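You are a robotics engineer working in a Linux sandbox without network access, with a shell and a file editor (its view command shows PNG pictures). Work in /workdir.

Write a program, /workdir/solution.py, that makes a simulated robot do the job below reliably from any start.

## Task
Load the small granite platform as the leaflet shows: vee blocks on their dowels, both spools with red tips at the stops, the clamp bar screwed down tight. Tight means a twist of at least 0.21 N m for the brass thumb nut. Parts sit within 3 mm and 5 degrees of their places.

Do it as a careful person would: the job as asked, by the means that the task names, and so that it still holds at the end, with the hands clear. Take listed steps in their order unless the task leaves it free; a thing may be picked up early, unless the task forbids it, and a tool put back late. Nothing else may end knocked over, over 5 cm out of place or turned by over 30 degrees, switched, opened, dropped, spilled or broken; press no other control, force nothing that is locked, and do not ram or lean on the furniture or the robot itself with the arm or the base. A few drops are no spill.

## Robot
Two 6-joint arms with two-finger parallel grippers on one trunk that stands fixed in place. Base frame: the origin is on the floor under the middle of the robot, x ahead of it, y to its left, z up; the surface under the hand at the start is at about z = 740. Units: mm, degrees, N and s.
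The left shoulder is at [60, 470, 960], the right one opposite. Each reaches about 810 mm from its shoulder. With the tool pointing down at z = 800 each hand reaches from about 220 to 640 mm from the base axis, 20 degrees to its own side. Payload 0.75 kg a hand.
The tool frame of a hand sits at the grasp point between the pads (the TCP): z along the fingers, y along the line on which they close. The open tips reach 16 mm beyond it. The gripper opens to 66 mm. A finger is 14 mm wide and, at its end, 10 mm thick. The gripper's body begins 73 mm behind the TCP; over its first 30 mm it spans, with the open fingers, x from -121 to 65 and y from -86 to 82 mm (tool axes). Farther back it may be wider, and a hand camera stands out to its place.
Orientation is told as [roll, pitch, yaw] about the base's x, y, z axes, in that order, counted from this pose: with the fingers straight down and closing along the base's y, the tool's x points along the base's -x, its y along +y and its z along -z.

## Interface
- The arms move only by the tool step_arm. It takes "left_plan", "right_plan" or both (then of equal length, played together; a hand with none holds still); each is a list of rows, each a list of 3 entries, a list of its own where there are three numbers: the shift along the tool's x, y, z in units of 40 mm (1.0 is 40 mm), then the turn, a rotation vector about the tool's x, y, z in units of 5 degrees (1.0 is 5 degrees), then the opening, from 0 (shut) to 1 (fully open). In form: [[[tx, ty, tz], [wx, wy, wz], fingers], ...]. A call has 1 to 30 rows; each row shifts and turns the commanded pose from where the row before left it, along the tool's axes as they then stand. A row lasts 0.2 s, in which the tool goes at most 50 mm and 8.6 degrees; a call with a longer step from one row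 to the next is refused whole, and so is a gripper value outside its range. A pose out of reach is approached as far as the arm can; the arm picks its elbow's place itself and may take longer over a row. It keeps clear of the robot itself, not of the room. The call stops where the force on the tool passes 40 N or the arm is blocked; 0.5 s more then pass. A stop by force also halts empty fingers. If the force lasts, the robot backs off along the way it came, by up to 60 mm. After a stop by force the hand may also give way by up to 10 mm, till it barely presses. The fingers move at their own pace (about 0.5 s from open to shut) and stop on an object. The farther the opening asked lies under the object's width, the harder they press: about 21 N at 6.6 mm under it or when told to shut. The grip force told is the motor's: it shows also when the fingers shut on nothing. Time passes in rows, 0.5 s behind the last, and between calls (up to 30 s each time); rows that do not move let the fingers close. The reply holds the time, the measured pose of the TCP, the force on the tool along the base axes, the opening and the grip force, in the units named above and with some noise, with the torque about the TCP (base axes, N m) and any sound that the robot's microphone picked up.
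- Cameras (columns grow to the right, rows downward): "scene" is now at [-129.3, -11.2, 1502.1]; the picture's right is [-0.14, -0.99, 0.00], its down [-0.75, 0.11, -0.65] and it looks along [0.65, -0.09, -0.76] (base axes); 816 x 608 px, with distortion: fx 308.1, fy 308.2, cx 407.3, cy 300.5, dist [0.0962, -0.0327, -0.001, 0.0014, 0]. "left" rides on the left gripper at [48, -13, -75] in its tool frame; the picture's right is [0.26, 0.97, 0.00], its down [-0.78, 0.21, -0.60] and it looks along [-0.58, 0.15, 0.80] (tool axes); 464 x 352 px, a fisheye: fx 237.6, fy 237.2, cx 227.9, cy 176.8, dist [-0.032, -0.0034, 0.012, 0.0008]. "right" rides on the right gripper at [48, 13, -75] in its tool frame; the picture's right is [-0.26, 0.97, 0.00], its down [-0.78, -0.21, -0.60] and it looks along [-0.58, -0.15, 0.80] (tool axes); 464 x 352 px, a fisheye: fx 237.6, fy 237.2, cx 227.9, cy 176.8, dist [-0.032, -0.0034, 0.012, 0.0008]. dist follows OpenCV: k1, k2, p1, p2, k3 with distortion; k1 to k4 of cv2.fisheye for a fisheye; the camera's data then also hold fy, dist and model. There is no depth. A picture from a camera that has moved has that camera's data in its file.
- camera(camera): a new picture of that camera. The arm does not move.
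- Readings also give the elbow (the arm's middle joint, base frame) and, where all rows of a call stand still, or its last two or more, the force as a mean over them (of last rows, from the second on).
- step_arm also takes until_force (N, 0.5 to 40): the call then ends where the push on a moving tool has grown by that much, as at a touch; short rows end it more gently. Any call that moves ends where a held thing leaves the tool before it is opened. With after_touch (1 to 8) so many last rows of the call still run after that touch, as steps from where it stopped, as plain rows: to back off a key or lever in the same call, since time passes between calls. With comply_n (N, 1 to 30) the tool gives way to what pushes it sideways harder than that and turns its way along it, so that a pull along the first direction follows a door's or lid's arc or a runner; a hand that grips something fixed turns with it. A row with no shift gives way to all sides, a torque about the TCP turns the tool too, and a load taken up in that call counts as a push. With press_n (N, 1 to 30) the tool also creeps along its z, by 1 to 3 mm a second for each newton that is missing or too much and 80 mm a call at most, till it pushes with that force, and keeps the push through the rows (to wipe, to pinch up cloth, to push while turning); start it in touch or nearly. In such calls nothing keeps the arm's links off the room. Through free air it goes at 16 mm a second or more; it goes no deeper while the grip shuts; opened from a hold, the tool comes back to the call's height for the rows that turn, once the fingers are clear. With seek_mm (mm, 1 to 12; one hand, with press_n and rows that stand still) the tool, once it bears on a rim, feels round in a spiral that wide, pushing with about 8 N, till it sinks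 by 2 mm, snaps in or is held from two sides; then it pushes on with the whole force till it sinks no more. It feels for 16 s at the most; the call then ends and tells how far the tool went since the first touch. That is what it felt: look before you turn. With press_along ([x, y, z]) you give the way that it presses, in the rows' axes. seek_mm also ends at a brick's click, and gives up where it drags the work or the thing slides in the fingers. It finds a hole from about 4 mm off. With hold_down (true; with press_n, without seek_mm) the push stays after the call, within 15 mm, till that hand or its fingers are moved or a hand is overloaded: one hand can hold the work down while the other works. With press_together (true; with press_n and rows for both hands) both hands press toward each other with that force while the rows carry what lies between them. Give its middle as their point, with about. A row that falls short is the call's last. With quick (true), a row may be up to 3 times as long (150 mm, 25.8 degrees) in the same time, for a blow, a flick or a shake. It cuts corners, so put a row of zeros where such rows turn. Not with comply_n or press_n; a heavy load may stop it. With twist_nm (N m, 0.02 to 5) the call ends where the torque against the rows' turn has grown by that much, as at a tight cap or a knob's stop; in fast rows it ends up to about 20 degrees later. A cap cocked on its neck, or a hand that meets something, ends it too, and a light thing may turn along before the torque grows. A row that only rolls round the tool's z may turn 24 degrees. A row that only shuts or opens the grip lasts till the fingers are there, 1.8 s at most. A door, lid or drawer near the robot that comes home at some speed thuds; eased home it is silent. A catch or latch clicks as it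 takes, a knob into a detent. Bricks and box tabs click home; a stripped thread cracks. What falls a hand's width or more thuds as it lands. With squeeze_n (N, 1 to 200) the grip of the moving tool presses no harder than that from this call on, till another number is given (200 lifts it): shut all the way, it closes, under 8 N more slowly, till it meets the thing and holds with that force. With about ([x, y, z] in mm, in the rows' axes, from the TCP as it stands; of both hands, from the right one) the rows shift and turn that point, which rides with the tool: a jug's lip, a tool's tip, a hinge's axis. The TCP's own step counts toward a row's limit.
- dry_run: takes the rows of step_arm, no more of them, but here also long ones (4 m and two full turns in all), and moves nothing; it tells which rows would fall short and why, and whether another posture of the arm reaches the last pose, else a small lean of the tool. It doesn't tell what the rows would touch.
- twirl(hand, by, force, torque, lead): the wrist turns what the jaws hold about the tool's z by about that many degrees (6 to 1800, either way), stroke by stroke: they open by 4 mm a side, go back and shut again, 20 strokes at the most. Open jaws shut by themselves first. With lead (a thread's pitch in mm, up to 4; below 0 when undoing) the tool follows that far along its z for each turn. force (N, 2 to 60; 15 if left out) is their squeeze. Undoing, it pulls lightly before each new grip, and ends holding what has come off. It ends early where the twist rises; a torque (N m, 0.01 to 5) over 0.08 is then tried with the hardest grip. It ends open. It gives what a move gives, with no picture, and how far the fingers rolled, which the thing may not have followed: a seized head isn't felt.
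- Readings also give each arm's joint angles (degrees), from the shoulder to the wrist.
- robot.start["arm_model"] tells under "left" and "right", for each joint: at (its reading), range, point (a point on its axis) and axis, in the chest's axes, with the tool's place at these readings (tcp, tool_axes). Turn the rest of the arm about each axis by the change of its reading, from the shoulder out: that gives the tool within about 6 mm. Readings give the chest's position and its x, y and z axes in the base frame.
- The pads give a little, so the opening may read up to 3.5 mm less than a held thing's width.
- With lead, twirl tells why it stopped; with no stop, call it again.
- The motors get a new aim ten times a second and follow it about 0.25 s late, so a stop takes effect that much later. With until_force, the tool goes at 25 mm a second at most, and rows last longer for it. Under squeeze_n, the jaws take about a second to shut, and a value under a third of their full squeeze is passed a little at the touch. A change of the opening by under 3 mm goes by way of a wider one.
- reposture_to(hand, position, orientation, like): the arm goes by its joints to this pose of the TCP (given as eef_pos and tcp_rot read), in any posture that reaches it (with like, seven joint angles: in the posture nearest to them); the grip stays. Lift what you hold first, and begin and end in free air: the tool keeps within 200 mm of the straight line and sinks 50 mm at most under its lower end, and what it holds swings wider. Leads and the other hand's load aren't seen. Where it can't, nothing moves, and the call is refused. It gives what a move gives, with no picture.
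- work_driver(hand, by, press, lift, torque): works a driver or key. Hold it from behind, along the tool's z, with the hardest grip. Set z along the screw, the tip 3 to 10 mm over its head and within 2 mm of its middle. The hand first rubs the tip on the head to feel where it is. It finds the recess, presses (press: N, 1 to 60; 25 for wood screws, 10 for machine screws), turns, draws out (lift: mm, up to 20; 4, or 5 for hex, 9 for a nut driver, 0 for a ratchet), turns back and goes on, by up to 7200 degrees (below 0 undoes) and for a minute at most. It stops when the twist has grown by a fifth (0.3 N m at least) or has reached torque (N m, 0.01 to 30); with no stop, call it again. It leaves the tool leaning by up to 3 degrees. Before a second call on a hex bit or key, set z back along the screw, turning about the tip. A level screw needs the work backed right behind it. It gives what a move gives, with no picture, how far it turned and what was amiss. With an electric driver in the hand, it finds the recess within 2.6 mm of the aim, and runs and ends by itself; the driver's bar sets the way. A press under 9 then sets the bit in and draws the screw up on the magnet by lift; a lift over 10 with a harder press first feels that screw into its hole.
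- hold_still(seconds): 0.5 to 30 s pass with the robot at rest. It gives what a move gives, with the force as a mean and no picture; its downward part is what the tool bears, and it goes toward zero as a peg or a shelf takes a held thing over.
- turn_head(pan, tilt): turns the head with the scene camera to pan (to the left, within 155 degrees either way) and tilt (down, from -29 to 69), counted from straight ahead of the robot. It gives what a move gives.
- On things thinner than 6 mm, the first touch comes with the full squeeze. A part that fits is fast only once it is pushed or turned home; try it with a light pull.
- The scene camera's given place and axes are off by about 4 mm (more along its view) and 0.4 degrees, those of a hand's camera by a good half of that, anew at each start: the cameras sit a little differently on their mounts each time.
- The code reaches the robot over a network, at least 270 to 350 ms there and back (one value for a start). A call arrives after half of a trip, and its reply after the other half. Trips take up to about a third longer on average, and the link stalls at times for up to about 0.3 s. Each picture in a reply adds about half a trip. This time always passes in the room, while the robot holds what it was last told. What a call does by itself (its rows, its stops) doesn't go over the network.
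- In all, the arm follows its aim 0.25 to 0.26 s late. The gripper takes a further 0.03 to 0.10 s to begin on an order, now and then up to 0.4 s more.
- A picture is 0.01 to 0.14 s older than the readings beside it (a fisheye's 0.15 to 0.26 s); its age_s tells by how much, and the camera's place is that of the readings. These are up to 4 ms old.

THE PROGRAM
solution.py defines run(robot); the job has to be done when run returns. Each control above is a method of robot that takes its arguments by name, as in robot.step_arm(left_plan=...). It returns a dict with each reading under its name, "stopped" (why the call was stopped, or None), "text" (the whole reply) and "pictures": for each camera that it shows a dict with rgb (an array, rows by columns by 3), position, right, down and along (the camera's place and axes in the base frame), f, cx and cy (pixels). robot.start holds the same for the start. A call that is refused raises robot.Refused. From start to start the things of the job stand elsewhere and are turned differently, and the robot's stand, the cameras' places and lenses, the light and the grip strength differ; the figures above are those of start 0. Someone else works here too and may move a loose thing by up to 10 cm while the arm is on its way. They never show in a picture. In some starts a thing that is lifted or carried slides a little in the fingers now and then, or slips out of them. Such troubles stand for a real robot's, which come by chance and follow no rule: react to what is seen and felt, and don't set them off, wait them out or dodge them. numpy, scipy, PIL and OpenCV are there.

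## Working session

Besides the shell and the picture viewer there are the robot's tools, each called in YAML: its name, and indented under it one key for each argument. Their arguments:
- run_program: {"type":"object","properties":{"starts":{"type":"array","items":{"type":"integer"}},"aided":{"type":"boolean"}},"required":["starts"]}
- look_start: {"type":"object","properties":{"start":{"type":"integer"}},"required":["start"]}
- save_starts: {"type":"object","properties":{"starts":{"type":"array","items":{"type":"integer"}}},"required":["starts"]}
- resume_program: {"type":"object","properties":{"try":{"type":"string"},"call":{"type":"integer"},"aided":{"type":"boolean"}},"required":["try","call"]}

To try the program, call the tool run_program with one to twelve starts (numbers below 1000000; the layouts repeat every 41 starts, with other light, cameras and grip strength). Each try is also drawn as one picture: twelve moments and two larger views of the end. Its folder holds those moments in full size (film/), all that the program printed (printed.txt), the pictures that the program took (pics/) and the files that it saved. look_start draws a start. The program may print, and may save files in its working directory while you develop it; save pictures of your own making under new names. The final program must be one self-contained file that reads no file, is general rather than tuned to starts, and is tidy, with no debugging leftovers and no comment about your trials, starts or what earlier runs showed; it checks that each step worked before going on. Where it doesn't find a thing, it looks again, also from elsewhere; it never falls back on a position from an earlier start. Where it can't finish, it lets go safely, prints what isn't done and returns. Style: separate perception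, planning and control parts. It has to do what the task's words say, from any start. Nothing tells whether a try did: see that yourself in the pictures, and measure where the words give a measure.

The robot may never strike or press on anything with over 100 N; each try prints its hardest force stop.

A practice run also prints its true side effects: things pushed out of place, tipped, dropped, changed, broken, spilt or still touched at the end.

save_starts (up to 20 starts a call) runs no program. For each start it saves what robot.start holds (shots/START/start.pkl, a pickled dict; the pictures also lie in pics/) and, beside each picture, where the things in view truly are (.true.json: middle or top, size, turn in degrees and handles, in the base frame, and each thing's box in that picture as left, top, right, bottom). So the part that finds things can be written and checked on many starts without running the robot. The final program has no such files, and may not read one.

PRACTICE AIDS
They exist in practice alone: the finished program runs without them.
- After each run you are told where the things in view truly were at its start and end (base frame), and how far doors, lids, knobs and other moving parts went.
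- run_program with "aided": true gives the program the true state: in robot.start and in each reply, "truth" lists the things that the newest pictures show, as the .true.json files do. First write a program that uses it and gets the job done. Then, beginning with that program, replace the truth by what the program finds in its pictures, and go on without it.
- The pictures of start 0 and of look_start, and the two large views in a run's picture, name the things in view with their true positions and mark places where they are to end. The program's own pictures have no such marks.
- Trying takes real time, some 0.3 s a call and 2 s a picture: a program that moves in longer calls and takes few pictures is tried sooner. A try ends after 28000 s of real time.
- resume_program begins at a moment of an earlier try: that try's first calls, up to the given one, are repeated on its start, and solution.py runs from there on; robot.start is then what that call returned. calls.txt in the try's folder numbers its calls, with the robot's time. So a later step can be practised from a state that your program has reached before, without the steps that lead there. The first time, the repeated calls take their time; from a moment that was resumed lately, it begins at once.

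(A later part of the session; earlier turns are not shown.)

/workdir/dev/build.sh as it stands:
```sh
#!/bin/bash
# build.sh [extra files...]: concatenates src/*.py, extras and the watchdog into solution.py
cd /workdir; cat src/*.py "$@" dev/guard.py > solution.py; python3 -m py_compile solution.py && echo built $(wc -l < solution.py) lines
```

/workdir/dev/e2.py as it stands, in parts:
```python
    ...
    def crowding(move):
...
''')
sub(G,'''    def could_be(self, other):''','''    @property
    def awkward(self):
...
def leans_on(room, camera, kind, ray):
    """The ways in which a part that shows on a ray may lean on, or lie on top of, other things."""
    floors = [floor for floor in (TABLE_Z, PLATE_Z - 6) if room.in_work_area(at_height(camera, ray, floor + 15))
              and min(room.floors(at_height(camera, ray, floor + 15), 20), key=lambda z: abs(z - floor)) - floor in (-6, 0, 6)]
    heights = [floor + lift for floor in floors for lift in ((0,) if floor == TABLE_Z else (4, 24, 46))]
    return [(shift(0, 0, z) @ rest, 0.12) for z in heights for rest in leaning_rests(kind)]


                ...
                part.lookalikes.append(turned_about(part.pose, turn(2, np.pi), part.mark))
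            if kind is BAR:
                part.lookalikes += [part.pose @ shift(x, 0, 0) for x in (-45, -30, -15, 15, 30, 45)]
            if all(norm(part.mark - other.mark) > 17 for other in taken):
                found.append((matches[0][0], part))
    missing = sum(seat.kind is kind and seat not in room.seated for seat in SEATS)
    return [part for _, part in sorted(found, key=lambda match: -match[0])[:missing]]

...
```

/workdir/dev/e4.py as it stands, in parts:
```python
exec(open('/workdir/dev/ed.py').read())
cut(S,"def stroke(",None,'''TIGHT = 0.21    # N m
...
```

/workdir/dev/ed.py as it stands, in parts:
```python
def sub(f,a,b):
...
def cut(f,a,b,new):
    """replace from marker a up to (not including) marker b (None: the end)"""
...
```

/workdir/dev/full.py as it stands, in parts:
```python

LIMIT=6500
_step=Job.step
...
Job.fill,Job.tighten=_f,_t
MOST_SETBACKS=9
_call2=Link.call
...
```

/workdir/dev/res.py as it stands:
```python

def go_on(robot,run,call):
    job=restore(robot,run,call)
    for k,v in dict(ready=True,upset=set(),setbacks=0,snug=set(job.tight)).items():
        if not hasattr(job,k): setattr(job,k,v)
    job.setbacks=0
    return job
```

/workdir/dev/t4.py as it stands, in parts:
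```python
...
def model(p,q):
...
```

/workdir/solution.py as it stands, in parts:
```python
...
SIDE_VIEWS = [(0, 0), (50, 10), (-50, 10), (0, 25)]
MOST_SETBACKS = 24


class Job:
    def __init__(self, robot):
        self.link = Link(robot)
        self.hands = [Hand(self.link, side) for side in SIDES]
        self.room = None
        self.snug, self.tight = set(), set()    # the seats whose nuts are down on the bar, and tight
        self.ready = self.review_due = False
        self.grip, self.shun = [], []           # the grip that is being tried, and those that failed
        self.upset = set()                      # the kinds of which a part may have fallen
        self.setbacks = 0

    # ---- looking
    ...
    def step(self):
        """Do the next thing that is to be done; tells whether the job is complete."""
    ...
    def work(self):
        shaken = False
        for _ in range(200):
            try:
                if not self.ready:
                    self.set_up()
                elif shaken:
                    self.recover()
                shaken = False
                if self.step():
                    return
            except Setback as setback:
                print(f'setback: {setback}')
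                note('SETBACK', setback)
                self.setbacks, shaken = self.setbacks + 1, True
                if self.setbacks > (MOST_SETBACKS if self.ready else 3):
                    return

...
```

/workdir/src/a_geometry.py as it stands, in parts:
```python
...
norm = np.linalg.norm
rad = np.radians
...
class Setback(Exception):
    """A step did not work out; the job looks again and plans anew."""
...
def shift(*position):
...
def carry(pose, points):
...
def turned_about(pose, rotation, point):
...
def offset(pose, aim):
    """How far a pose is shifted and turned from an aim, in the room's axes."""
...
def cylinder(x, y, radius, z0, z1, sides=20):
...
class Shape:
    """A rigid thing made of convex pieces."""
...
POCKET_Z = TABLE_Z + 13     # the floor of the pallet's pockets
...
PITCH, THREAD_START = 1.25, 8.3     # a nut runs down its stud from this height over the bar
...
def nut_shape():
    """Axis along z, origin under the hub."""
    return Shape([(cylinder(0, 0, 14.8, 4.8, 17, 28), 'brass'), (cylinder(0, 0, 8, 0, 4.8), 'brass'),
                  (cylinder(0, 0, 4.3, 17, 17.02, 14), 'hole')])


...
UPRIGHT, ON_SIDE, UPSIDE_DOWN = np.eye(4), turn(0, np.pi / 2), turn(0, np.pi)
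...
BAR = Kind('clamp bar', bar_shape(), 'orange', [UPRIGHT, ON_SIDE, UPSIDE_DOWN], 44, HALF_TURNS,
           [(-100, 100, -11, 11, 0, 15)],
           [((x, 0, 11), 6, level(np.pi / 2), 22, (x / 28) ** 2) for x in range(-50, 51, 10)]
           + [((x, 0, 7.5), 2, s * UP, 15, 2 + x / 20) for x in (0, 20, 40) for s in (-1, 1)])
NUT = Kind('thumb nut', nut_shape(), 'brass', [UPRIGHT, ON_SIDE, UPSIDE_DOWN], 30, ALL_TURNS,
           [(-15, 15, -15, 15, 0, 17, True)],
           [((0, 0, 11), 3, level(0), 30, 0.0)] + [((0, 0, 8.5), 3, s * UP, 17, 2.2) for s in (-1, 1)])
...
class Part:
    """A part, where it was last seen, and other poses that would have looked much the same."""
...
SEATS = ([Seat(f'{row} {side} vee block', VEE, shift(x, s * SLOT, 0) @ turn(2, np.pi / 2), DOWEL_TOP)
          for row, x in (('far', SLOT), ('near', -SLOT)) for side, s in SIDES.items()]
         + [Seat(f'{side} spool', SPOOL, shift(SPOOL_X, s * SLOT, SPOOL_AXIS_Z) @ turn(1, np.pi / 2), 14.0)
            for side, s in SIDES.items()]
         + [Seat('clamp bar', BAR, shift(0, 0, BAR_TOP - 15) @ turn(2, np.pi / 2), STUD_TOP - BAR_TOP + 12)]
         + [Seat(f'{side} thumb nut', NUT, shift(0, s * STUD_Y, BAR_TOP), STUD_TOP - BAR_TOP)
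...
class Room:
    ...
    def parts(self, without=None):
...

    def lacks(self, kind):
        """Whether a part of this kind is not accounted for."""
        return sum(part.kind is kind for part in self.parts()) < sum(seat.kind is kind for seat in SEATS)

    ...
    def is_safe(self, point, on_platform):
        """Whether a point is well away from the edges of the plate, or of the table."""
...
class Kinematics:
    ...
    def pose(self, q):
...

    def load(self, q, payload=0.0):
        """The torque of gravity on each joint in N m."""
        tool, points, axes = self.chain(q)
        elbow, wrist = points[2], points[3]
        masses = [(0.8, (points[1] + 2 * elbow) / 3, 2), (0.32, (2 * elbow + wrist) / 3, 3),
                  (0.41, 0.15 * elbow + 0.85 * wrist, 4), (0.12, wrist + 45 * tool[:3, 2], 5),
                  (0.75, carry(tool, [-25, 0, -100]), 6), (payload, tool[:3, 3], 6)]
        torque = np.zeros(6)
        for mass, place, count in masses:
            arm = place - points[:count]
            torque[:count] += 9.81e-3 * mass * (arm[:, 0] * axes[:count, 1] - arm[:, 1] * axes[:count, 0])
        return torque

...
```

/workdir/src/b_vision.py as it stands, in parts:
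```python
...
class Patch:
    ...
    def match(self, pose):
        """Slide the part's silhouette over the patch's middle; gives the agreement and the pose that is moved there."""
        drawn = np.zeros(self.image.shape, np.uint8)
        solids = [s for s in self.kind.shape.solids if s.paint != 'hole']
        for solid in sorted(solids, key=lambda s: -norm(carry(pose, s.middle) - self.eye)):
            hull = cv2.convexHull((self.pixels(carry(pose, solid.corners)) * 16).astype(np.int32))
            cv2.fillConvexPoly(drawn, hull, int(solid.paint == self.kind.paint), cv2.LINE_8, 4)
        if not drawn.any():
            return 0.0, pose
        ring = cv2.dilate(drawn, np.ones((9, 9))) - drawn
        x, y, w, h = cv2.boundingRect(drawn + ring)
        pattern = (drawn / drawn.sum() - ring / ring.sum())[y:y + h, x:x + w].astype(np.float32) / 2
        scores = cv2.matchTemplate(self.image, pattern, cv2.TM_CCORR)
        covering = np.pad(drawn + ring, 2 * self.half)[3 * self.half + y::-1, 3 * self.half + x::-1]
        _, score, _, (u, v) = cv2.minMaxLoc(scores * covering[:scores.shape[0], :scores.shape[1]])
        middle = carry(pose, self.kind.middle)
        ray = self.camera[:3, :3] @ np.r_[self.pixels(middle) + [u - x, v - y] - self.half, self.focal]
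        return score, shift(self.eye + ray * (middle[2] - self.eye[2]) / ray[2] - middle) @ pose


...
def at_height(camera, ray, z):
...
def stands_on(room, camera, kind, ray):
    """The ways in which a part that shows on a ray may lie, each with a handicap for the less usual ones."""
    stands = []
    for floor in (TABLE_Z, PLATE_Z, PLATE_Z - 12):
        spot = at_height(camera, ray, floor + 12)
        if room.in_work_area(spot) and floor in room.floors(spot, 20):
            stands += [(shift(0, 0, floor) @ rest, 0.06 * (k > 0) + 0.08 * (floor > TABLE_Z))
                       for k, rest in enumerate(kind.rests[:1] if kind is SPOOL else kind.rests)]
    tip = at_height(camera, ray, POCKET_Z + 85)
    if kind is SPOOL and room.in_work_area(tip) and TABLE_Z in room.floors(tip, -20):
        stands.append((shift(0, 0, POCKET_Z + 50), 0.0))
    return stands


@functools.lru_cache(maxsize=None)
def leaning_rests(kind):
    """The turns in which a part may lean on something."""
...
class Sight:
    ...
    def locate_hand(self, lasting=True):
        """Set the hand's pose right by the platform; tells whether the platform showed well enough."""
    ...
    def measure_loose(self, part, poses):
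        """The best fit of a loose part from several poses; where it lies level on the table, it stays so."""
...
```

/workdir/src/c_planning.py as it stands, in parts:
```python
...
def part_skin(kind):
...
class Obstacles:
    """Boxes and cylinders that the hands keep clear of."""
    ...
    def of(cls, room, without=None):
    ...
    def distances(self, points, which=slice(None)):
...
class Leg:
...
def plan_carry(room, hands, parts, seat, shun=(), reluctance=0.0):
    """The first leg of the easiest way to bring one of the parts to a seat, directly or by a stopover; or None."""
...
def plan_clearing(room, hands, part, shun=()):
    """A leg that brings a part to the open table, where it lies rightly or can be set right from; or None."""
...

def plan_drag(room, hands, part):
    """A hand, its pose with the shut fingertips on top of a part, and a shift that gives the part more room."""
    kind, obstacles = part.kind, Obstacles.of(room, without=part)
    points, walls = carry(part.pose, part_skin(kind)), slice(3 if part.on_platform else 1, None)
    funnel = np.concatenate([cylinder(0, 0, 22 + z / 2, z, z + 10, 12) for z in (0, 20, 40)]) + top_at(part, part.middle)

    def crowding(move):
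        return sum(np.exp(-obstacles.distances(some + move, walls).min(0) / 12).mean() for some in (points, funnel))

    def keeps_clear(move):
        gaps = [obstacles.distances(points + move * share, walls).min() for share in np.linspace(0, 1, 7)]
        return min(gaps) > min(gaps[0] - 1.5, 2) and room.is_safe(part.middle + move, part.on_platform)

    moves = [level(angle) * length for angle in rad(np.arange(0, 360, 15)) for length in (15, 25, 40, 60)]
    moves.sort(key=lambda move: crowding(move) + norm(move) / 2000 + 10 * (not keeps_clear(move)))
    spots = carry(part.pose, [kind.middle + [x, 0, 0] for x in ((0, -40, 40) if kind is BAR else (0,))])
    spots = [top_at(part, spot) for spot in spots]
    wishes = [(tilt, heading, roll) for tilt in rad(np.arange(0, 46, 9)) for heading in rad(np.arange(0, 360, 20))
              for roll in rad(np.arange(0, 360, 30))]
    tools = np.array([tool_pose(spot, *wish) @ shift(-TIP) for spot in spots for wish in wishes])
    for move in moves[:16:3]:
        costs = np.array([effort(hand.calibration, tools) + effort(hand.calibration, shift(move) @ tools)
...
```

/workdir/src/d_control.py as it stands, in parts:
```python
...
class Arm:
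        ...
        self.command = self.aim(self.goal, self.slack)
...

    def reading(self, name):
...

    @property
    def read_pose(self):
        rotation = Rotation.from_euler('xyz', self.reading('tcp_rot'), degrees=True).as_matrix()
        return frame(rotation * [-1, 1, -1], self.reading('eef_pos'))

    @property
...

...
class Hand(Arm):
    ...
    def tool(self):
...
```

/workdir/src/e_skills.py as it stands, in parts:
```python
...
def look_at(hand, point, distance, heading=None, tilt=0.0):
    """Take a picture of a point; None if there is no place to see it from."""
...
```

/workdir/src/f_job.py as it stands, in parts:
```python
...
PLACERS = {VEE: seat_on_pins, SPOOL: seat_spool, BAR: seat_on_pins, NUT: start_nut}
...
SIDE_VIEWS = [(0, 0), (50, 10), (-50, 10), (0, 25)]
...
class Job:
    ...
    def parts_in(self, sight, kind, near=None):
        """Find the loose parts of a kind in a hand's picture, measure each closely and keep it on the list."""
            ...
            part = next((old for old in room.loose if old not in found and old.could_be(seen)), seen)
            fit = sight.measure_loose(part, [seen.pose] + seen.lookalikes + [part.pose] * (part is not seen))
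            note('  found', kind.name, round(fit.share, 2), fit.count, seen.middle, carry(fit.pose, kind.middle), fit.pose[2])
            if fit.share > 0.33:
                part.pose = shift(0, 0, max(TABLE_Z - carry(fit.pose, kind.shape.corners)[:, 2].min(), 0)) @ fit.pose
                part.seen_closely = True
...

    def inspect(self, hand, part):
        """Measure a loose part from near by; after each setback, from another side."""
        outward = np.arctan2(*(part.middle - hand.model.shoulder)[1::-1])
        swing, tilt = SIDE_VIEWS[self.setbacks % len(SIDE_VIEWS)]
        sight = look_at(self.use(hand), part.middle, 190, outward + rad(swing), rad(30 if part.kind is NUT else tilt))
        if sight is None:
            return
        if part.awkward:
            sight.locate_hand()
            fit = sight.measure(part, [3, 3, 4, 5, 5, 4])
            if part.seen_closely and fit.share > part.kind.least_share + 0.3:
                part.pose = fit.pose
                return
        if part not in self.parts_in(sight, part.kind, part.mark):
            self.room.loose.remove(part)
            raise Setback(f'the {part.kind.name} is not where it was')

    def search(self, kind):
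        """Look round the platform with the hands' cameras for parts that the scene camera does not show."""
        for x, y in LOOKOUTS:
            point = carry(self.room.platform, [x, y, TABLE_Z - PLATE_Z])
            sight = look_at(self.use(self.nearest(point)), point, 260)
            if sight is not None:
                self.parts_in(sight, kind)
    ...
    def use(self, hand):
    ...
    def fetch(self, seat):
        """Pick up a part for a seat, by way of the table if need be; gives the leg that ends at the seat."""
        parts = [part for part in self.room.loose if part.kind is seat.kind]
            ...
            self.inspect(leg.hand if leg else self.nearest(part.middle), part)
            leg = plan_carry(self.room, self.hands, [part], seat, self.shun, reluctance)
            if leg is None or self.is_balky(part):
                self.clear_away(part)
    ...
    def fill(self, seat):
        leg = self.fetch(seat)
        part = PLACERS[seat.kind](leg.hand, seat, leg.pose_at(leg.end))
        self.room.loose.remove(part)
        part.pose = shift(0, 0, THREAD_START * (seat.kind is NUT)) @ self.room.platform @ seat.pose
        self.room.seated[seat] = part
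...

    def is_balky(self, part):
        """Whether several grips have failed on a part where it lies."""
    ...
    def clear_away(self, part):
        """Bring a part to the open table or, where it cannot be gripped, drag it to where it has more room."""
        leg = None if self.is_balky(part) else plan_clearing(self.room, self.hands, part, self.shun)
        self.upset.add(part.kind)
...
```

```bash
cd /workdir; cp -r src src_ctx7; cat dev/ed.py; cat > dev/e5.py <<'EOF'
exec(open('/workdir/dev/ed.py').read())
sub(G,"""    return Shape([(cylinder(0, 0, 14.8, 4.8, 17, 28), 'brass'), (cylinder(0, 0, 8, 0, 4.8), 'brass'),
                  (cylinder(0, 0, 4.3, 17, 17.02, 14), 'hole')])""",
"""    return Shape([(cylinder(0, 0, 14.8, 4.8, 17, 28), 'brass'), (cylinder(0, 0, 8, 0, 4.8), 'brass')]
                 + [(cylinder(0, 0, 4.3, z, z + 0.02, 14), 'hole') for z in (-0.02, 17)])""")
sub(G,"""    def could_be(self, other):""","""    @property
    def on_side(self):
        return abs(self.pose[2, 2]) < 0.3

    def could_be(self, other):""")
sub(G,"""    def load(self, q, payload=0.0):""","""    def load(self, q):""")
sub(G,"""(0.75, carry(tool, [-25, 0, -100]), 6), (payload, tool[:3, 3], 6)]""","""(0.75, carry(tool, [-25, 0, -100]), 6)]""")
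sub(G,"""    def lacks(self, kind):""","""    def empty_seats(self, kind):
        return [seat for seat in SEATS if seat.kind is kind and seat not in self.seated]

    def lacks(self, kind):""")
sub(G,"""        return sum(part.kind is kind for part in self.parts()) < sum(seat.kind is kind for seat in SEATS)""",
"""        return sum(part.kind is kind for part in self.loose) < len(self.empty_seats(kind))""")
sub(V,"""        if not drawn.any():
            return 0.0, pose
        ring = cv2.dilate(drawn, np.ones((9, 9))) - drawn
""","""        ring = cv2.dilate(drawn, np.ones((9, 9))) - drawn
        if not ring.any():
            return 0.0, pose
""")
sub(V,"""        stands.append((shift(0, 0, POCKET_Z + 50), 0.0))
    return stands
""","""        stands.append((shift(0, 0, POCKET_Z + 50), 0.0))
    for stud in [room.platform @ seat.pose for seat in room.empty_seats(kind) if kind is NUT]:
        if norm(at_height(camera, ray, stud[2, 3] + 14)[:2] - stud[:2, 3]) < 14:
            stands += [(shift(0, 0, stud[2, 3] + z) @ kind.rests[k], 0.0) for z, k in ((THREAD_START, 0), (0, 0), (0, 2))]
    return stands
""")
sub(V,"else (4, 24, 46))]","else (4, 24, 46, 70))]")
sub(V,"""            if kind is BAR:
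                part.lookalikes +=""","""            if kind is NUT and not part.pose[2, 2] > 0.9:
                part.lookalikes.append(part.pose @ turned_about(np.eye(4), UPSIDE_DOWN, [0, 0, 10.9]))
            if kind is BAR:
                part.lookalikes +=""")
sub(V,"""    missing = sum(seat.kind is kind and seat not in room.seated for seat in SEATS)
    return [part for _, part in sorted(found, key=lambda match: -match[0])[:missing]]""",
"""    return [part for _, part in sorted(found, key=lambda match: -match[0])[:len(room.empty_seats(kind))]]""")
sub(P,"""    moves.sort(key=lambda move: crowding(move) + norm(move) / 2000 + 10 * (not keeps_clear(move)))
""","""    moves.sort(key=lambda move: crowding(move) + norm(move) / 2000 + 10 * (not keeps_clear(move)))
    if can_tip(room, part):
        moves[0] = -25 * part.pose[:3, 2] * [1, 1, 0]
""")
sub(P,"""def plan_drag(room, hands, part):
    \"\"\"A hand, its pose with the shut fingertips on top of a part, and a shift that gives the part more room.\"\"\"""",
"""def can_tip(room, part):
    \"\"\"Whether a part is the bar, on its side on the table, with room to be tipped over onto its pad.\"\"\"
    tipped = carry(shift(-25 * part.pose[:3, 2]) @ part.pose, part_skin(part.kind))
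    return (part.kind is BAR and part.on_side and not part.awkward and room.is_safe(tipped.mean(0), False)
            and Obstacles.of(room, without=part).distances(tipped, slice(1, None)).min() > 8)


def plan_drag(room, hands, part):
    \"\"\"A hand, its pose with the shut fingertips on top of a part, and a shift that gives it room or tips it over.\"\"\"""")
sub(J,"""            fit = sight.measure_loose(part, [seen.pose] + seen.lookalikes + [part.pose] * (part is not seen))
""","""            poses = [seen.pose] + seen.lookalikes
            fit = sight.measure_loose(part, [part.pose] + poses if part.seen_closely else poses + [part.pose] * (part is not seen))
""")
sub(J,"""            if fit.share > 0.33:
""","""            if fit.share > 0.5 and fit.count > 25 if Part(kind, fit.pose).awkward else fit.share > 0.33:
""")
cut(J,"    def inspect(self, hand, part):","    def search(self, kind):",'''    def inspect(self, hand, part):
        """Measure a loose part from near by; after each setback, from another side."""
        outward = np.arctan2(*(part.middle - hand.model.shoulder)[1::-1])
        swing, tilt = SIDE_VIEWS[self.setbacks % len(SIDE_VIEWS)]
        self.measure(part, look_at(self.use(hand), part.middle, 190, outward + rad(swing), rad(30 if part.kind is NUT else tilt)))
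        if part.kind is NUT and part.on_side:       # only a view along its rim shows on which side the hub is
            swing = (np.arctan2(*part.pose[1::-1, 2]) - outward) % np.pi - np.pi / 2
            self.measure(part, look_at(hand, part.middle, 150, outward + swing))

    def measure(self, part, sight):
        if sight is None:
            return
        if part.awkward:
            sight.locate_hand()
            fit = sight.measure(part, [3, 3, 4, 5, 5, 4])
            if part.seen_closely and fit.share > part.kind.least_share + 0.3 and part.kind is not NUT:
                part.pose = fit.pose
                return
        if part not in self.parts_in(sight, part.kind, part.mark):
            self.room.loose.remove(part)
            raise Setback(f'the {part.kind.name} is not where it was')

''')
sub(J,'''gives the leg that ends at the seat."""''','''gives the leg that ends there, if one is needed."""''')
sub(J,"""            leg = plan_carry(self.room, self.hands, [part], seat, self.shun, reluctance)
            if leg is None or self.is_balky(part):""","""            if self.has_caught(part):
                return None
            leg = plan_carry(self.room, self.hands, [part], seat, self.shun, reluctance)
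            if leg is None or self.is_balky(part):""")
sub(J,"""        leg = self.fetch(seat)
        part = PLACERS""","""        leg = self.fetch(seat)
        if leg is None:
            return
        part = PLACERS""")
sub(J,"""    def is_balky(self, part):""","""    def has_caught(self, part):
        \"\"\"Whether a loose nut sits rightly on a stud as it is; it is then left there to be screwed down.\"\"\"
        for seat in self.room.empty_seats(part.kind) if part.kind is NUT else ():
            off = offset(part.pose, self.room.platform @ seat.pose)
            if norm(off[:2]) < 2.5 and -2.5 < off[2] < THREAD_START + 2.5 and part.pose[2, 2] > np.cos(rad(6)):
                self.room.loose.remove(part)
                part.pose, self.room.seated[seat] = shift(0, 0, off[2]) @ self.room.platform @ seat.pose, part
                return True
        return False

    def is_balky(self, part):""")
sub(J,"""        leg = None if self.is_balky(part) else plan_clearing(""","""        leg = None if self.is_balky(part) or can_tip(self.room, part) else plan_clearing(""")
EOF
python3 dev/e5.py && dev/build.sh dev/trace.py dev/full.py
```

```text
def sub(f,a,b):
    f='/workdir/src/'+f;s=open(f).read();assert a in s,(f,a);open(f,'w').write(s.replace(a,b))
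def cut(f,a,b,new):
    """replace from marker a up to (not including) marker b (None: the end)"""
    f='/workdir/src/'+f;s=open(f).read();i=s.index(a);j=len(s) if b is None else s.index(b,i+1);open(f,'w').write(s[:i]+new+s[j:])
G,V,P,C,S,J='a_geometry.py','b_vision.py','c_planning.py','d_control.py','e_skills.py','f_job.py'
built 2514 lines
```

```bash
cd /workdir; cat > dev/e6.py <<'EOF'
exec(open('/workdir/dev/ed.py').read())
sub(J,"MOST_SETBACKS = 24\n","MOST_SETBACKS = 10      # without any headway in between\n")
sub(J,"        self.setbacks = 0\n","        self.setbacks = self.headway = 0\n")
sub(J,"""                if self.step():
                    return
""","""                if self.step():
                    return
                headway = len(self.room.seated) + len(self.snug) + len(self.tight)
                if headway > self.headway:
                    self.headway, self.setbacks = headway, 0
""")
EOF
python3 dev/e6.py; sed -i 's/^MOST_SETBACKS=9/MOST_SETBACKS=6/; s/^LIMIT=6500/LIMIT=4500/' dev/full.py; sed -i 's/setbacks=0,snug/setbacks=0,headway=0,snug/' dev/res.py; dev/build.sh dev/trace.py dev/full.py; python3 -m pyflakes solution.py 2>&1 | head
```

```text
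built 2517 lines
python3.13: No module named pyflakes
```

run_program:
  starts: [20,21,22,23,24,25,26,27,28,29,30,31]

```text
start 20: the program ran to its end; ended at 1371 s after 575 calls; force stops 0; side effects: none; picture: runs/027_start20/film.png
truly, at the start (base frame, mm): blue vee block middle [298.0, 355.0, 755.0], turned -115.0 degrees; blue vee block middle [317.0, 186.0, 755.0], turned 9.0 degrees; blue vee block middle [487.0, 393.0, 755.0], turned 93.0 degrees; blue vee block middle [533.0, 261.0, 755.0], turned 31.0 degrees; red-tipped spool middle [316.0, 17.0, 803.0], turned -96.0 degrees; red-tipped spool middle [309.0, -53.0, 803.0], turned -96.0 degrees; orange clamp bar middle [450.0, -280.0, 747.0], turned -87.0 degrees; brass thumb nut middle [359.0, -182.0, 748.0], turned 153.0 degrees; brass thumb nut middle [298.0, -295.0, 748.0], turned -112.0 degrees; twin spool pallet middle [312.0, -18.0, 757.0], turned -96.0 degrees
truly, at the end (base frame, mm): blue vee block middle [457.0, 48.0, 823.0], turned 90.0 degrees; blue vee block middle [533.0, -28.0, 823.0], turned 90.0 degrees; blue vee block middle [533.0, 48.0, 823.0], turned -90.0 degrees; blue vee block middle [457.0, -28.0, 823.0], turned -90.0 degrees; red-tipped spool middle [496.0, 48.0, 840.0], turned -90.0 degrees; red-tipped spool middle [496.0, -28.0, 841.0], turned -90.0 degrees; orange clamp bar middle [495.0, 11.0, 859.0], turned -90.0 degrees; brass thumb nut middle [495.0, 98.0, 875.0], turned 177.0 degrees; brass thumb nut middle [495.0, -78.0, 875.0], turned 133.0 degrees; new element middle [375.0, 780.0, 771.0], turned -90.0 degrees
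[58 118.8] filled far left vee block
[91 197.9] filled far right vee block
[127 262.7] filled near left vee block
[162 327.2] filled near right vee block
[217 469.9] filled left spool
[268 616.4] filled right spool
[305 692.8] filled clamp bar
[331 747.2] filled left thumb nut
[370 890.4] snug left thumb nut
[396 946.3] filled right thumb nut
[456 1152.6] snug right thumb nut
[511 1245.0] tight left thumb nut
[564 1333.1] tight right thumb nut
The platform is loaded and both nuts are tight.
real 2143 cpu 215

start 21: the program ran to its end; ended at 1694 s after 704 calls; force stops 0; side effects: none; picture: runs/027_start21/film.png
truly, at the start (base frame, mm): blue vee block middle [354.0, 323.0, 755.0], turned 51.0 degrees; blue vee block middle [336.0, 213.0, 755.0], turned 28.0 degrees; blue vee block middle [539.0, 157.0, 755.0], turned -90.0 degrees; blue vee block middle [412.0, 131.0, 755.0], turned -159.0 degrees; red-tipped spool middle [281.0, -30.0, 803.0], turned -84.0 degrees; red-tipped spool middle [288.0, -100.0, 803.0], turned -84.0 degrees; orange clamp bar middle [412.0, -296.0, 747.0], turned -17.0 degrees; brass thumb nut middle [433.0, -446.0, 748.0], turned 164.0 degrees; brass thumb nut middle [266.0, -263.0, 748.0], turned -31.0 degrees; twin spool pallet middle [284.0, -65.0, 757.0], turned -84.0 degrees
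truly, at the end (base frame, mm): blue vee block middle [533.0, -2.0, 823.0], turned 90.0 degrees; blue vee block middle [533.0, -78.0, 823.0], turned -90.0 degrees; blue vee block middle [457.0, -78.0, 823.0], turned -90.0 degrees; blue vee block middle [457.0, -2.0, 823.0], turned -90.0 degrees; red-tipped spool middle [496.0, -2.0, 841.0], turned 90.0 degrees; red-tipped spool middle [496.0, -78.0, 841.0], turned 90.0 degrees; orange clamp bar middle [494.0, -41.0, 859.0], turned -90.0 degrees; brass thumb nut middle [495.0, -128.0, 875.0], turned 141.0 degrees; brass thumb nut middle [495.0, 48.0, 875.0], turned 146.0 degrees; new element middle [375.0, 730.0, 771.0], turned -90.0 degrees; twin spool pallet middle [284.0, -65.0, 757.0], turned -84.0 degrees
[70 147.0] filled far left vee block
setback: the vee block is not where it was
[226 485.0] filled far right vee block
[255 541.5] filled near left vee block
[290 633.7] filled near right vee block
[339 776.3] filled left spool
[393 908.5] filled right spool
[433 983.1] filled clamp bar
[460 1046.5] filled left thumb nut
[523 1259.9] snug left thumb nut
[555 1338.9] filled right thumb nut
[587 1473.9] snug right thumb nut
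[639 1568.2] tight left thumb nut
[693 1658.9] tight right thumb nut
The platform is loaded and both nuts are tight.
real 2534 cpu 306

start 22: the program ran to its end; ended at 1984 s after 910 calls; force stops 0; side effects: none; picture: runs/027_start22/film.png
truly, at the start (base frame, mm): blue vee block middle [392.0, 429.0, 755.0], turned -128.0 degrees; blue vee block middle [388.0, 271.0, 755.0], turned -83.0 degrees; blue vee block middle [585.0, 283.0, 755.0], turned 123.0 degrees; blue vee block middle [445.0, 216.0, 755.0], turned -98.0 degrees; red-tipped spool middle [399.0, 12.0, 803.0], turned -54.0 degrees; red-tipped spool middle [440.0, -45.0, 803.0], turned -54.0 degrees; orange clamp bar middle [517.0, -182.0, 747.0], turned 24.0 degrees; brass thumb nut middle [513.0, -352.0, 748.0], turned 147.0 degrees; brass thumb nut middle [373.0, -191.0, 748.0], turned 68.0 degrees; twin spool pallet middle [420.0, -17.0, 757.0], turned -54.0 degrees
truly, at the end (base frame, mm): blue vee block middle [633.0, 22.0, 823.0], turned 90.0 degrees; blue vee block middle [633.0, 98.0, 823.0], turned -90.0 degrees; blue vee block middle [557.0, 98.0, 823.0], turned 90.0 degrees; blue vee block middle [557.0, 22.0, 823.0], turned -90.0 degrees; red-tipped spool middle [596.0, 98.0, 841.0], turned 90.0 degrees; red-tipped spool middle [596.0, 22.0, 840.0], turned -90.0 degrees; orange clamp bar middle [596.0, 59.0, 859.0], turned -90.0 degrees; brass thumb nut middle [595.0, -28.0, 875.0], turned 172.0 degrees; brass thumb nut middle [595.0, 148.0, 875.0], turned 150.0 degrees
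[47 105.7] filled far left vee block
[77 186.1] filled far right vee block
[106 239.7] filled near left vee block
[132 290.3] filled near right vee block
[187 424.6] filled left spool
[239 566.1] filled right spool
[304 699.1] filled clamp bar
[353 796.9] filled left thumb nut
[439 1041.7] snug left thumb nut
[467 1089.8] filled right thumb nut
[581 1398.6] snug right thumb nut
[636 1485.4] tight left thumb nut
setback: the nut does not get tight
[899 1951.0] tight right thumb nut
The platform is loaded and both nuts are tight.
real 2948 cpu 251

start 23: the program ran to its end; ended at 1709 s after 687 calls; force stops 0; side effects: none; picture: runs/027_start23/film.png
truly, at the start (base frame, mm): blue vee block middle [502.0, 457.0, 755.0], turned -22.0 degrees; blue vee block middle [418.0, 224.0, 755.0], turned 96.0 degrees; blue vee block middle [647.0, 364.0, 755.0], turned -156.0 degrees; blue vee block middle [506.0, 204.0, 755.0], turned 14.0 degrees; red-tipped spool middle [433.0, 42.0, 803.0], turned -82.0 degrees; red-tipped spool middle [442.0, -27.0, 803.0], turned -82.0 degrees; orange clamp bar middle [410.0, -188.0, 747.0], turned -90.0 degrees; brass thumb nut middle [358.0, -147.0, 748.0], turned -154.0 degrees; brass thumb nut middle [481.0, -248.0, 748.0], turned -92.0 degrees; twin spool pallet middle [438.0, 7.0, 757.0], turned -82.0 degrees
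truly, at the end (base frame, mm): blue vee block middle [633.0, 48.0, 823.0], turned -90.0 degrees; blue vee block middle [557.0, -28.0, 823.0], turned 90.0 degrees; blue vee block middle [557.0, 48.0, 823.0], turned -90.0 degrees; blue vee block middle [633.0, -28.0, 823.0], turned 90.0 degrees; red-tipped spool middle [596.0, 48.0, 841.0], turned -90.0 degrees; red-tipped spool middle [596.0, -28.0, 841.0], turned -90.0 degrees; orange clamp bar middle [595.0, 9.0, 859.0], turned -90.0 degrees; brass thumb nut middle [595.0, 98.0, 875.0], turned 155.0 degrees; brass thumb nut middle [595.0, -78.0, 875.0], turned -91.0 degrees
[50 111.0] filled far left vee block
[87 218.8] filled far right vee block
[119 277.6] filled near left vee block
[153 369.8] filled near right vee block
[212 533.4] filled left spool
[267 695.7] filled right spool
[322 827.4] filled clamp bar
[359 913.2] filled left thumb nut
[444 1163.0] snug left thumb nut
[472 1218.9] filled right thumb nut
[564 1491.4] snug right thumb nut
[617 1581.5] tight left thumb nut
[681 1687.8] tight right thumb nut
The platform is loaded and both nuts are tight.
real 2711 cpu 336

start 24: the program ran to its end; ended at 2444 s after 1080 calls; force stops 3, the hardest at 40 N; side effects: none; picture: runs/027_start24/film.png
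truly, at the start (base frame, mm): blue vee block middle [406.0, 268.0, 755.0], turned -108.0 degrees; blue vee block middle [404.0, 93.0, 755.0], turned -110.0 degrees; blue vee block middle [550.0, 367.0, 755.0], turned 1.0 degrees; blue vee block middle [476.0, 185.0, 755.0], turned -29.0 degrees; red-tipped spool middle [402.0, -2.0, 803.0], turned -99.0 degrees; red-tipped spool middle [390.0, -71.0, 803.0], turned -99.0 degrees; orange clamp bar middle [444.0, -342.0, 747.0], turned -90.0 degrees; brass thumb nut middle [487.0, -13.0, 748.0], turned -61.0 degrees; brass thumb nut middle [536.0, -237.0, 748.0], turned -18.0 degrees; twin spool pallet middle [396.0, -37.0, 757.0], turned -99.0 degrees
truly, at the end (base frame, mm): blue vee block middle [557.0, -78.0, 823.0], turned 90.0 degrees; blue vee block middle [633.0, -2.0, 823.0], turned -90.0 degrees; blue vee block middle [633.0, -78.0, 823.0], turned 90.0 degrees; blue vee block middle [557.0, -2.0, 823.0], turned 90.0 degrees; red-tipped spool middle [595.0, -2.0, 840.0], turned -90.0 degrees; red-tipped spool middle [596.0, -78.0, 841.0], turned -90.0 degrees; orange clamp bar middle [595.0, -41.0, 859.0], turned 89.0 degrees; brass thumb nut middle [595.0, 48.0, 875.0], turned -137.0 degrees; brass thumb nut middle [595.0, -128.0, 875.0], turned -105.0 degrees; new element middle [475.0, 730.0, 771.0], turned -90.0 degrees
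[76 199.4] filled far left vee block
setback: the vee block is not where it was
[176 433.2] filled far right vee block
[205 498.3] filled near left vee block
[253 592.2] filled near right vee block
[307 747.9] filled left spool
[359 878.4] filled right spool
[423 1029.1] filled clamp bar
[454 1084.8] filled left thumb nut
[553 1348.1] snug left thumb nut
[579 1400.4] filled right thumb nut
[669 1658.5] snug right thumb nut
setback: the left hand does not get to its place
[782 1853.0] tight right thumb nut
setback: the left hand does not get to its place
setback: the left hand does not get to its place
setback: the left hand met something: stopped in row 1 (left hand): the force on the tool passed its limit at 40 N (the readings are from after the stop); the commanded pose is now the measured one
setback: the left hand met something: stopped in row 2 (left hand): the force on the tool passed its limit at 40 N (the readings are from after the stop); the commanded pose is now the measured one
setback: the left hand does not get to its place
setback: the left hand does not get to its place
setback: the left hand does not get to its place
not done: the left thumb nut is not tight
real 3500 cpu 368

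start 25: the program ran to its end; ended at 1964 s after 828 calls; force stops 0; side effects: none; picture: runs/027_start25/film.png
truly, at the start (base frame, mm): blue vee block middle [395.0, 434.0, 755.0], turned -60.0 degrees; blue vee block middle [387.0, 244.0, 755.0], turned -114.0 degrees; blue vee block middle [541.0, 419.0, 755.0], turned 67.0 degrees; blue vee block middle [566.0, 277.0, 755.0], turned -15.0 degrees; red-tipped spool middle [429.0, 117.0, 803.0], turned -86.0 degrees; red-tipped spool middle [434.0, 47.0, 803.0], turned -86.0 degrees; orange clamp bar middle [409.0, -189.0, 747.0], turned -101.0 degrees; brass thumb nut middle [452.0, -356.0, 748.0], turned -112.0 degrees; brass thumb nut middle [581.0, -218.0, 748.0], turned -119.0 degrees; twin spool pallet middle [431.0, 82.0, 757.0], turned -86.0 degrees
truly, at the end (base frame, mm): blue vee block middle [557.0, 98.0, 823.0], turned 90.0 degrees; blue vee block middle [633.0, 22.0, 823.0], turned -90.0 degrees; blue vee block middle [633.0, 98.0, 823.0], turned 90.0 degrees; blue vee block middle [557.0, 22.0, 823.0], turned 90.0 degrees; red-tipped spool middle [596.0, 98.0, 841.0], turned -90.0 degrees; red-tipped spool middle [596.0, 22.0, 840.0], turned -90.0 degrees; orange clamp bar middle [594.0, 59.0, 859.0], turned 90.0 degrees; brass thumb nut middle [595.0, 148.0, 875.0], turned 128.0 degrees; brass thumb nut middle [595.0, -28.0, 875.0], turned -105.0 degrees
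[49 116.3] filled far left vee block
[103 234.4] filled far right vee block
[140 300.0] filled near left vee block
[170 364.4] filled near right vee block
[223 493.6] filled left spool
[286 679.8] filled right spool
[353 825.1] filled clamp bar
setback: the left hand stopped: stopped in row 6 (left hand): the held thing left the tool; the commanded pose is now the measured one
setback: the left hand stopped: stopped in row 7 (left hand): the held thing left the tool; the commanded pose is now the measured one
[488 1163.6] filled left thumb nut
[564 1405.3] snug left thumb nut
[592 1455.8] filled right thumb nut
[711 1754.0] snug right thumb nut
[764 1844.5] tight left thumb nut
[817 1931.6] tight right thumb nut
The platform is loaded and both nuts are tight.
real 2791 cpu 316

start 26: the program ran to its end; ended at 1290 s after 544 calls; force stops 0; side effects: none; picture: runs/027_start26/film.png
truly, at the start (base frame, mm): blue vee block middle [290.0, 357.0, 755.0], turned -43.0 degrees; blue vee block middle [480.0, 308.0, 755.0], turned 96.0 degrees; blue vee block middle [521.0, 389.0, 755.0], turned -158.0 degrees; blue vee block middle [360.0, 206.0, 755.0], turned 57.0 degrees; red-tipped spool middle [289.0, 39.0, 803.0], turned -83.0 degrees; red-tipped spool middle [297.0, -31.0, 803.0], turned -83.0 degrees; orange clamp bar middle [315.0, -275.0, 747.0], turned 112.0 degrees; brass thumb nut middle [347.0, -133.0, 748.0], turned -2.0 degrees; brass thumb nut middle [385.0, -80.0, 748.0], turned -162.0 degrees; twin spool pallet middle [293.0, 4.0, 757.0], turned -83.0 degrees; leaflet middle [698.0, 129.0, 873.0], turned -88.0 degrees
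truly, at the end (base frame, mm): blue vee block middle [533.0, 98.0, 823.0], turned 90.0 degrees; blue vee block middle [457.0, 22.0, 823.0], turned 90.0 degrees; blue vee block middle [533.0, 22.0, 823.0], turned 90.0 degrees; blue vee block middle [457.0, 98.0, 823.0], turned 90.0 degrees; red-tipped spool middle [496.0, 98.0, 840.0], turned 90.0 degrees; red-tipped spool middle [496.0, 22.0, 840.0], turned 90.0 degrees; orange clamp bar middle [496.0, 61.0, 859.0], turned 90.0 degrees; brass thumb nut middle [495.0, 148.0, 875.0], turned 71.0 degrees; brass thumb nut middle [495.0, -28.0, 875.0], turned -167.0 degrees
[47 104.6] filled far left vee block
[73 166.2] filled far right vee block
[104 220.1] filled near left vee block
[134 271.5] filled near right vee block
[182 397.6] filled left spool
[230 510.4] filled right spool
[264 594.7] filled clamp bar
[289 644.7] filled left thumb nut
[318 768.3] snug left thumb nut
[353 847.7] filled right thumb nut
[424 1067.3] snug right thumb nut
[480 1160.9] tight left thumb nut
[533 1252.3] tight right thumb nut
The platform is loaded and both nuts are tight.
real 2042 cpu 209

start 27: the program ran to its end; ended at 1574 s after 630 calls; force stops 0; side effects: none; picture: runs/027_start27/film.png
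truly, at the start (base frame, mm): blue vee block middle [328.0, 378.0, 755.0], turned -10.0 degrees; blue vee block middle [333.0, 243.0, 755.0], turned -150.0 degrees; blue vee block middle [509.0, 274.0, 755.0], turned -72.0 degrees; blue vee block middle [517.0, 183.0, 755.0], turned -22.0 degrees; red-tipped spool middle [298.0, 60.0, 803.0], turned -87.0 degrees; red-tipped spool middle [301.0, -10.0, 803.0], turned -87.0 degrees; orange clamp bar middle [341.0, -166.0, 747.0], turned -71.0 degrees; brass thumb nut middle [505.0, -317.0, 748.0], turned 163.0 degrees; brass thumb nut middle [552.0, -212.0, 748.0], turned -25.0 degrees; twin spool pallet middle [299.0, 25.0, 757.0], turned -87.0 degrees; leaflet middle [728.0, 64.0, 873.0], turned -79.0 degrees
truly, at the end (base frame, mm): blue vee block middle [533.0, 48.0, 823.0], turned -90.0 degrees; blue vee block middle [533.0, -28.0, 823.0], turned -90.0 degrees; blue vee block middle [457.0, 48.0, 823.0], turned 90.0 degrees; blue vee block middle [457.0, -28.0, 823.0], turned 90.0 degrees; red-tipped spool middle [496.0, 48.0, 841.0], turned -90.0 degrees; red-tipped spool middle [496.0, -28.0, 841.0], turned -90.0 degrees; orange clamp bar middle [496.0, 11.0, 859.0], turned -90.0 degrees; brass thumb nut middle [495.0, 98.0, 875.0], turned -98.0 degrees; brass thumb nut middle [495.0, -78.0, 875.0], turned 8.0 degrees; new element middle [375.0, 780.0, 771.0], turned -90.0 degrees
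[46 103.5] filled far left vee block
[78 183.9] filled far right vee block
[107 243.7] filled near left vee block
[140 307.4] filled near right vee block
[193 439.1] filled left spool
[247 587.7] filled right spool
[282 669.4] filled clamp bar
[317 751.4] filled left thumb nut
[368 936.6] snug left thumb nut
setback: the right hand stopped: stopped in row 8 (right hand): the held thing left the tool; the commanded pose is now the measured one
[453 1141.9] filled right thumb nut
[513 1352.6] snug right thumb nut
[566 1443.6] tight left thumb nut
[619 1534.2] tight right thumb nut
The platform is loaded and both nuts are tight.
real 2290 cpu 236

start 28: the program ran to its end; ended at 1148 s after 491 calls; force stops 3, the hardest at 40 N; side effects: none; picture: runs/027_start28/film.png
truly, at the start (base frame, mm): blue vee block middle [510.0, 365.0, 755.0], turned 91.0 degrees; blue vee block middle [435.0, 99.0, 755.0], turned 31.0 degrees; blue vee block middle [682.0, 340.0, 755.0], turned 70.0 degrees; blue vee block middle [523.0, 256.0, 755.0], turned -122.0 degrees; red-tipped spool middle [461.0, -26.0, 803.0], turned -102.0 degrees; red-tipped spool middle [446.0, -94.0, 803.0], turned -102.0 degrees; orange clamp bar middle [538.0, -377.0, 747.0], turned -66.0 degrees; brass thumb nut middle [555.0, -236.0, 748.0], turned 62.0 degrees; brass thumb nut middle [338.0, -231.0, 748.0], turned -51.0 degrees; twin spool pallet middle [453.0, -60.0, 757.0], turned -102.0 degrees
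truly, at the end (base frame, mm): blue vee block middle [633.0, -78.0, 823.0], turned -90.0 degrees; blue vee block middle [557.0, -2.0, 823.0], turned 90.0 degrees; blue vee block middle [557.0, -78.0, 823.0], turned 90.0 degrees; blue vee block middle [633.0, -2.0, 823.0], turned -90.0 degrees; red-tipped spool middle [596.0, -2.0, 841.0], turned -90.0 degrees; red-tipped spool middle [596.0, -78.0, 841.0], turned 90.0 degrees; orange clamp bar middle [568.0, -36.0, 859.0], turned 72.0 degrees; brass thumb nut middle [555.0, -236.0, 748.0], turned 62.0 degrees; brass thumb nut middle [338.0, -231.0, 748.0], turned -51.0 degrees; new element middle [475.0, 730.0, 771.0], turned -90.0 degrees
[92 204.9] filled far left vee block
[142 307.1] filled far right vee block
[170 378.8] filled near left vee block
[225 479.1] filled near right vee block
[277 624.5] filled left spool
[330 764.9] filled right spool
setback: the clamp bar does not go on
setback: the right hand stopped: stopped in row 4 (right hand): the force on the tool passed its limit at 40 N (the readings are from after the stop); the commanded pose is now the measured one
setback: the right hand stopped: stopped in row 4 (right hand): the held thing left the tool; the commanded pose is now the measured one
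setback: a part has left its seat
setback: a vee block is not to be found
setback: a vee block is not to be found
setback: a vee block is not to be found
not done: the far left vee block is not in place; the clamp bar is not in place; the left thumb nut is not in place; the right thumb nut is not in place
real 1922 cpu 264

start 29: the program ran to its end; ended at 1382 s after 565 calls; force stops 0; side effects: none; picture: runs/027_start29/film.png
truly, at the start (base frame, mm): blue vee block middle [333.0, 336.0, 755.0], turned -43.0 degrees; blue vee block middle [407.0, 180.0, 755.0], turned -77.0 degrees; blue vee block middle [461.0, 349.0, 755.0], turned -174.0 degrees; blue vee block middle [560.0, 146.0, 755.0], turned 31.0 degrees; red-tipped spool middle [294.0, 28.0, 803.0], turned -69.0 degrees; red-tipped spool middle [320.0, -37.0, 803.0], turned -69.0 degrees; orange clamp bar middle [380.0, -320.0, 747.0], turned 173.0 degrees; brass thumb nut middle [293.0, -211.0, 748.0], turned 47.0 degrees; brass thumb nut middle [425.0, -220.0, 748.0], turned 92.0 degrees; twin spool pallet middle [307.0, -4.0, 757.0], turned -69.0 degrees
truly, at the end (base frame, mm): blue vee block middle [457.0, -2.0, 823.0], turned 90.0 degrees; blue vee block middle [457.0, -78.0, 823.0], turned -90.0 degrees; blue vee block middle [533.0, -2.0, 823.0], turned 90.0 degrees; blue vee block middle [533.0, -78.0, 823.0], turned 90.0 degrees; red-tipped spool middle [496.0, -78.0, 841.0], turned -90.0 degrees; red-tipped spool middle [496.0, -2.0, 841.0], turned -90.0 degrees; orange clamp bar middle [496.0, -39.0, 859.0], turned 90.0 degrees; brass thumb nut middle [495.0, -128.0, 875.0], turned 20.0 degrees; brass thumb nut middle [495.0, 48.0, 875.0],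 turned -36.0 degrees; new element middle [375.0, 730.0, 771.0], turned -90.0 degrees
[47 116.1] filled far left vee block
[86 222.5] filled far right vee block
[125 291.4] filled near left vee block
[152 357.1] filled near right vee block
[205 500.2] filled left spool
[255 643.7] filled right spool
[283 698.6] filled clamp bar
[315 767.7] filled left thumb nut
[381 967.3] snug left thumb nut
[415 1032.0] filled right thumb nut
[446 1165.8] snug right thumb nut
[501 1255.1] tight left thumb nut
[554 1346.5] tight right thumb nut
The platform is loaded and both nuts are tight.
real 2183 cpu 261

start 30: the program ran to its end; ended at 1444 s after 595 calls; force stops 0; side effects: none; picture: runs/027_start30/film.png
truly, at the start (base frame, mm): blue vee block middle [367.0, 263.0, 755.0], turned 4.0 degrees; blue vee block middle [272.0, 86.0, 755.0], turned -74.0 degrees; blue vee block middle [295.0, 319.0, 755.0], turned -152.0 degrees; blue vee block middle [366.0, 153.0, 755.0], turned 16.0 degrees; red-tipped spool middle [294.0, -27.0, 803.0], turned -76.0 degrees; red-tipped spool middle [312.0, -95.0, 803.0], turned -76.0 degrees; orange clamp bar middle [336.0, -340.0, 747.0], turned -67.0 degrees; brass thumb nut middle [425.0, -232.0, 748.0], turned 41.0 degrees; brass thumb nut middle [599.0, -285.0, 748.0], turned 172.0 degrees; twin spool pallet middle [303.0, -61.0, 757.0], turned -76.0 degrees
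truly, at the end (base frame, mm): blue vee block middle [457.0, -2.0, 823.0], turned -90.0 degrees; blue vee block middle [533.0, -78.0, 823.0], turned 90.0 degrees; blue vee block middle [533.0, -2.0, 823.0], turned 90.0 degrees; blue vee block middle [457.0, -78.0, 823.0], turned -90.0 degrees; red-tipped spool middle [496.0, -2.0, 840.0], turned 90.0 degrees; red-tipped spool middle [496.0, -78.0, 841.0], turned 90.0 degrees; orange clamp bar middle [495.0, -40.0, 859.0], turned -90.0 degrees; brass thumb nut middle [495.0, 48.0, 875.0], turned -105.0 degrees; brass thumb nut middle [495.0, -128.0, 875.0], turned 144.0 degrees; new element middle [375.0, 730.0, 771.0], turned -90.0 degrees; twin spool pallet middle [303.0, -61.0, 757.0], turned -76.0 degrees
[46 115.6] filled far left vee block
[103 238.2] filled far right vee block
[131 291.6] filled near left vee block
[165 382.1] filled near right vee block
[224 542.5] filled left spool
[273 670.0] filled right spool
[313 746.1] filled clamp bar
[347 826.3] filled left thumb nut
[418 1044.8] snug left thumb nut
[447 1114.9] filled right thumb nut
[478 1234.9] snug right thumb nut
[530 1316.9] tight left thumb nut
[584 1410.2] tight right thumb nut
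The platform is loaded and both nuts are tight.
real 2323 cpu 299

start 31: the program ran to its end; ended at 1412 s after 576 calls; force stops 0; side effects: none; picture: runs/027_start31/film.png
truly, at the start (base frame, mm): blue vee block middle [316.0, 465.0, 755.0], turned -132.0 degrees; blue vee block middle [413.0, 261.0, 755.0], turned -33.0 degrees; blue vee block middle [311.0, 261.0, 755.0], turned 76.0 degrees; blue vee block middle [546.0, 208.0, 755.0], turned 43.0 degrees; red-tipped spool middle [331.0, 106.0, 803.0], turned -106.0 degrees; red-tipped spool middle [311.0, 38.0, 803.0], turned -106.0 degrees; orange clamp bar middle [349.0, -129.0, 747.0], turned 153.0 degrees; brass thumb nut middle [506.0, -291.0, 748.0], turned -57.0 degrees; brass thumb nut middle [375.0, -340.0, 748.0], turned 2.0 degrees; twin spool pallet middle [321.0, 72.0, 757.0], turned -106.0 degrees; leaflet middle [740.0, 52.0, 873.0], turned -100.0 degrees
truly, at the end (base frame, mm): blue vee block middle [533.0, -28.0, 823.0], turned 90.0 degrees; blue vee block middle [533.0, 48.0, 823.0], turned 90.0 degrees; blue vee block middle [457.0, 48.0, 823.0], turned -90.0 degrees; blue vee block middle [457.0, -28.0, 823.0], turned 90.0 degrees; red-tipped spool middle [496.0, 48.0, 840.0], turned -90.0 degrees; red-tipped spool middle [496.0, -28.0, 841.0], turned -90.0 degrees; orange clamp bar middle [495.0, 11.0, 859.0], turned -90.0 degrees; brass thumb nut middle [495.0, 98.0, 875.0], turned -92.0 degrees; brass thumb nut middle [495.0, -78.0, 875.0], turned -123.0 degrees; twin spool pallet middle [321.0, 72.0, 757.0], turned -106.0 degrees; new element middle [375.0, 780.0, 771.0], turned -90.0 degrees
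[56 120.0] filled far left vee block
[85 200.9] filled far right vee block
[111 256.6] filled near left vee block
[142 325.4] filled near right vee block
[192 454.8] filled left spool
[242 592.4] filled right spool
[283 678.3] filled clamp bar
[312 730.3] filled left thumb nut
[371 937.6] snug left thumb nut
[397 996.0] filled right thumb nut
[459 1196.9] snug right thumb nut
[512 1287.3] tight left thumb nut
[565 1378.0] tight right thumb nut
The platform is loaded and both nuts are tight.
real 2187 cpu 214
```

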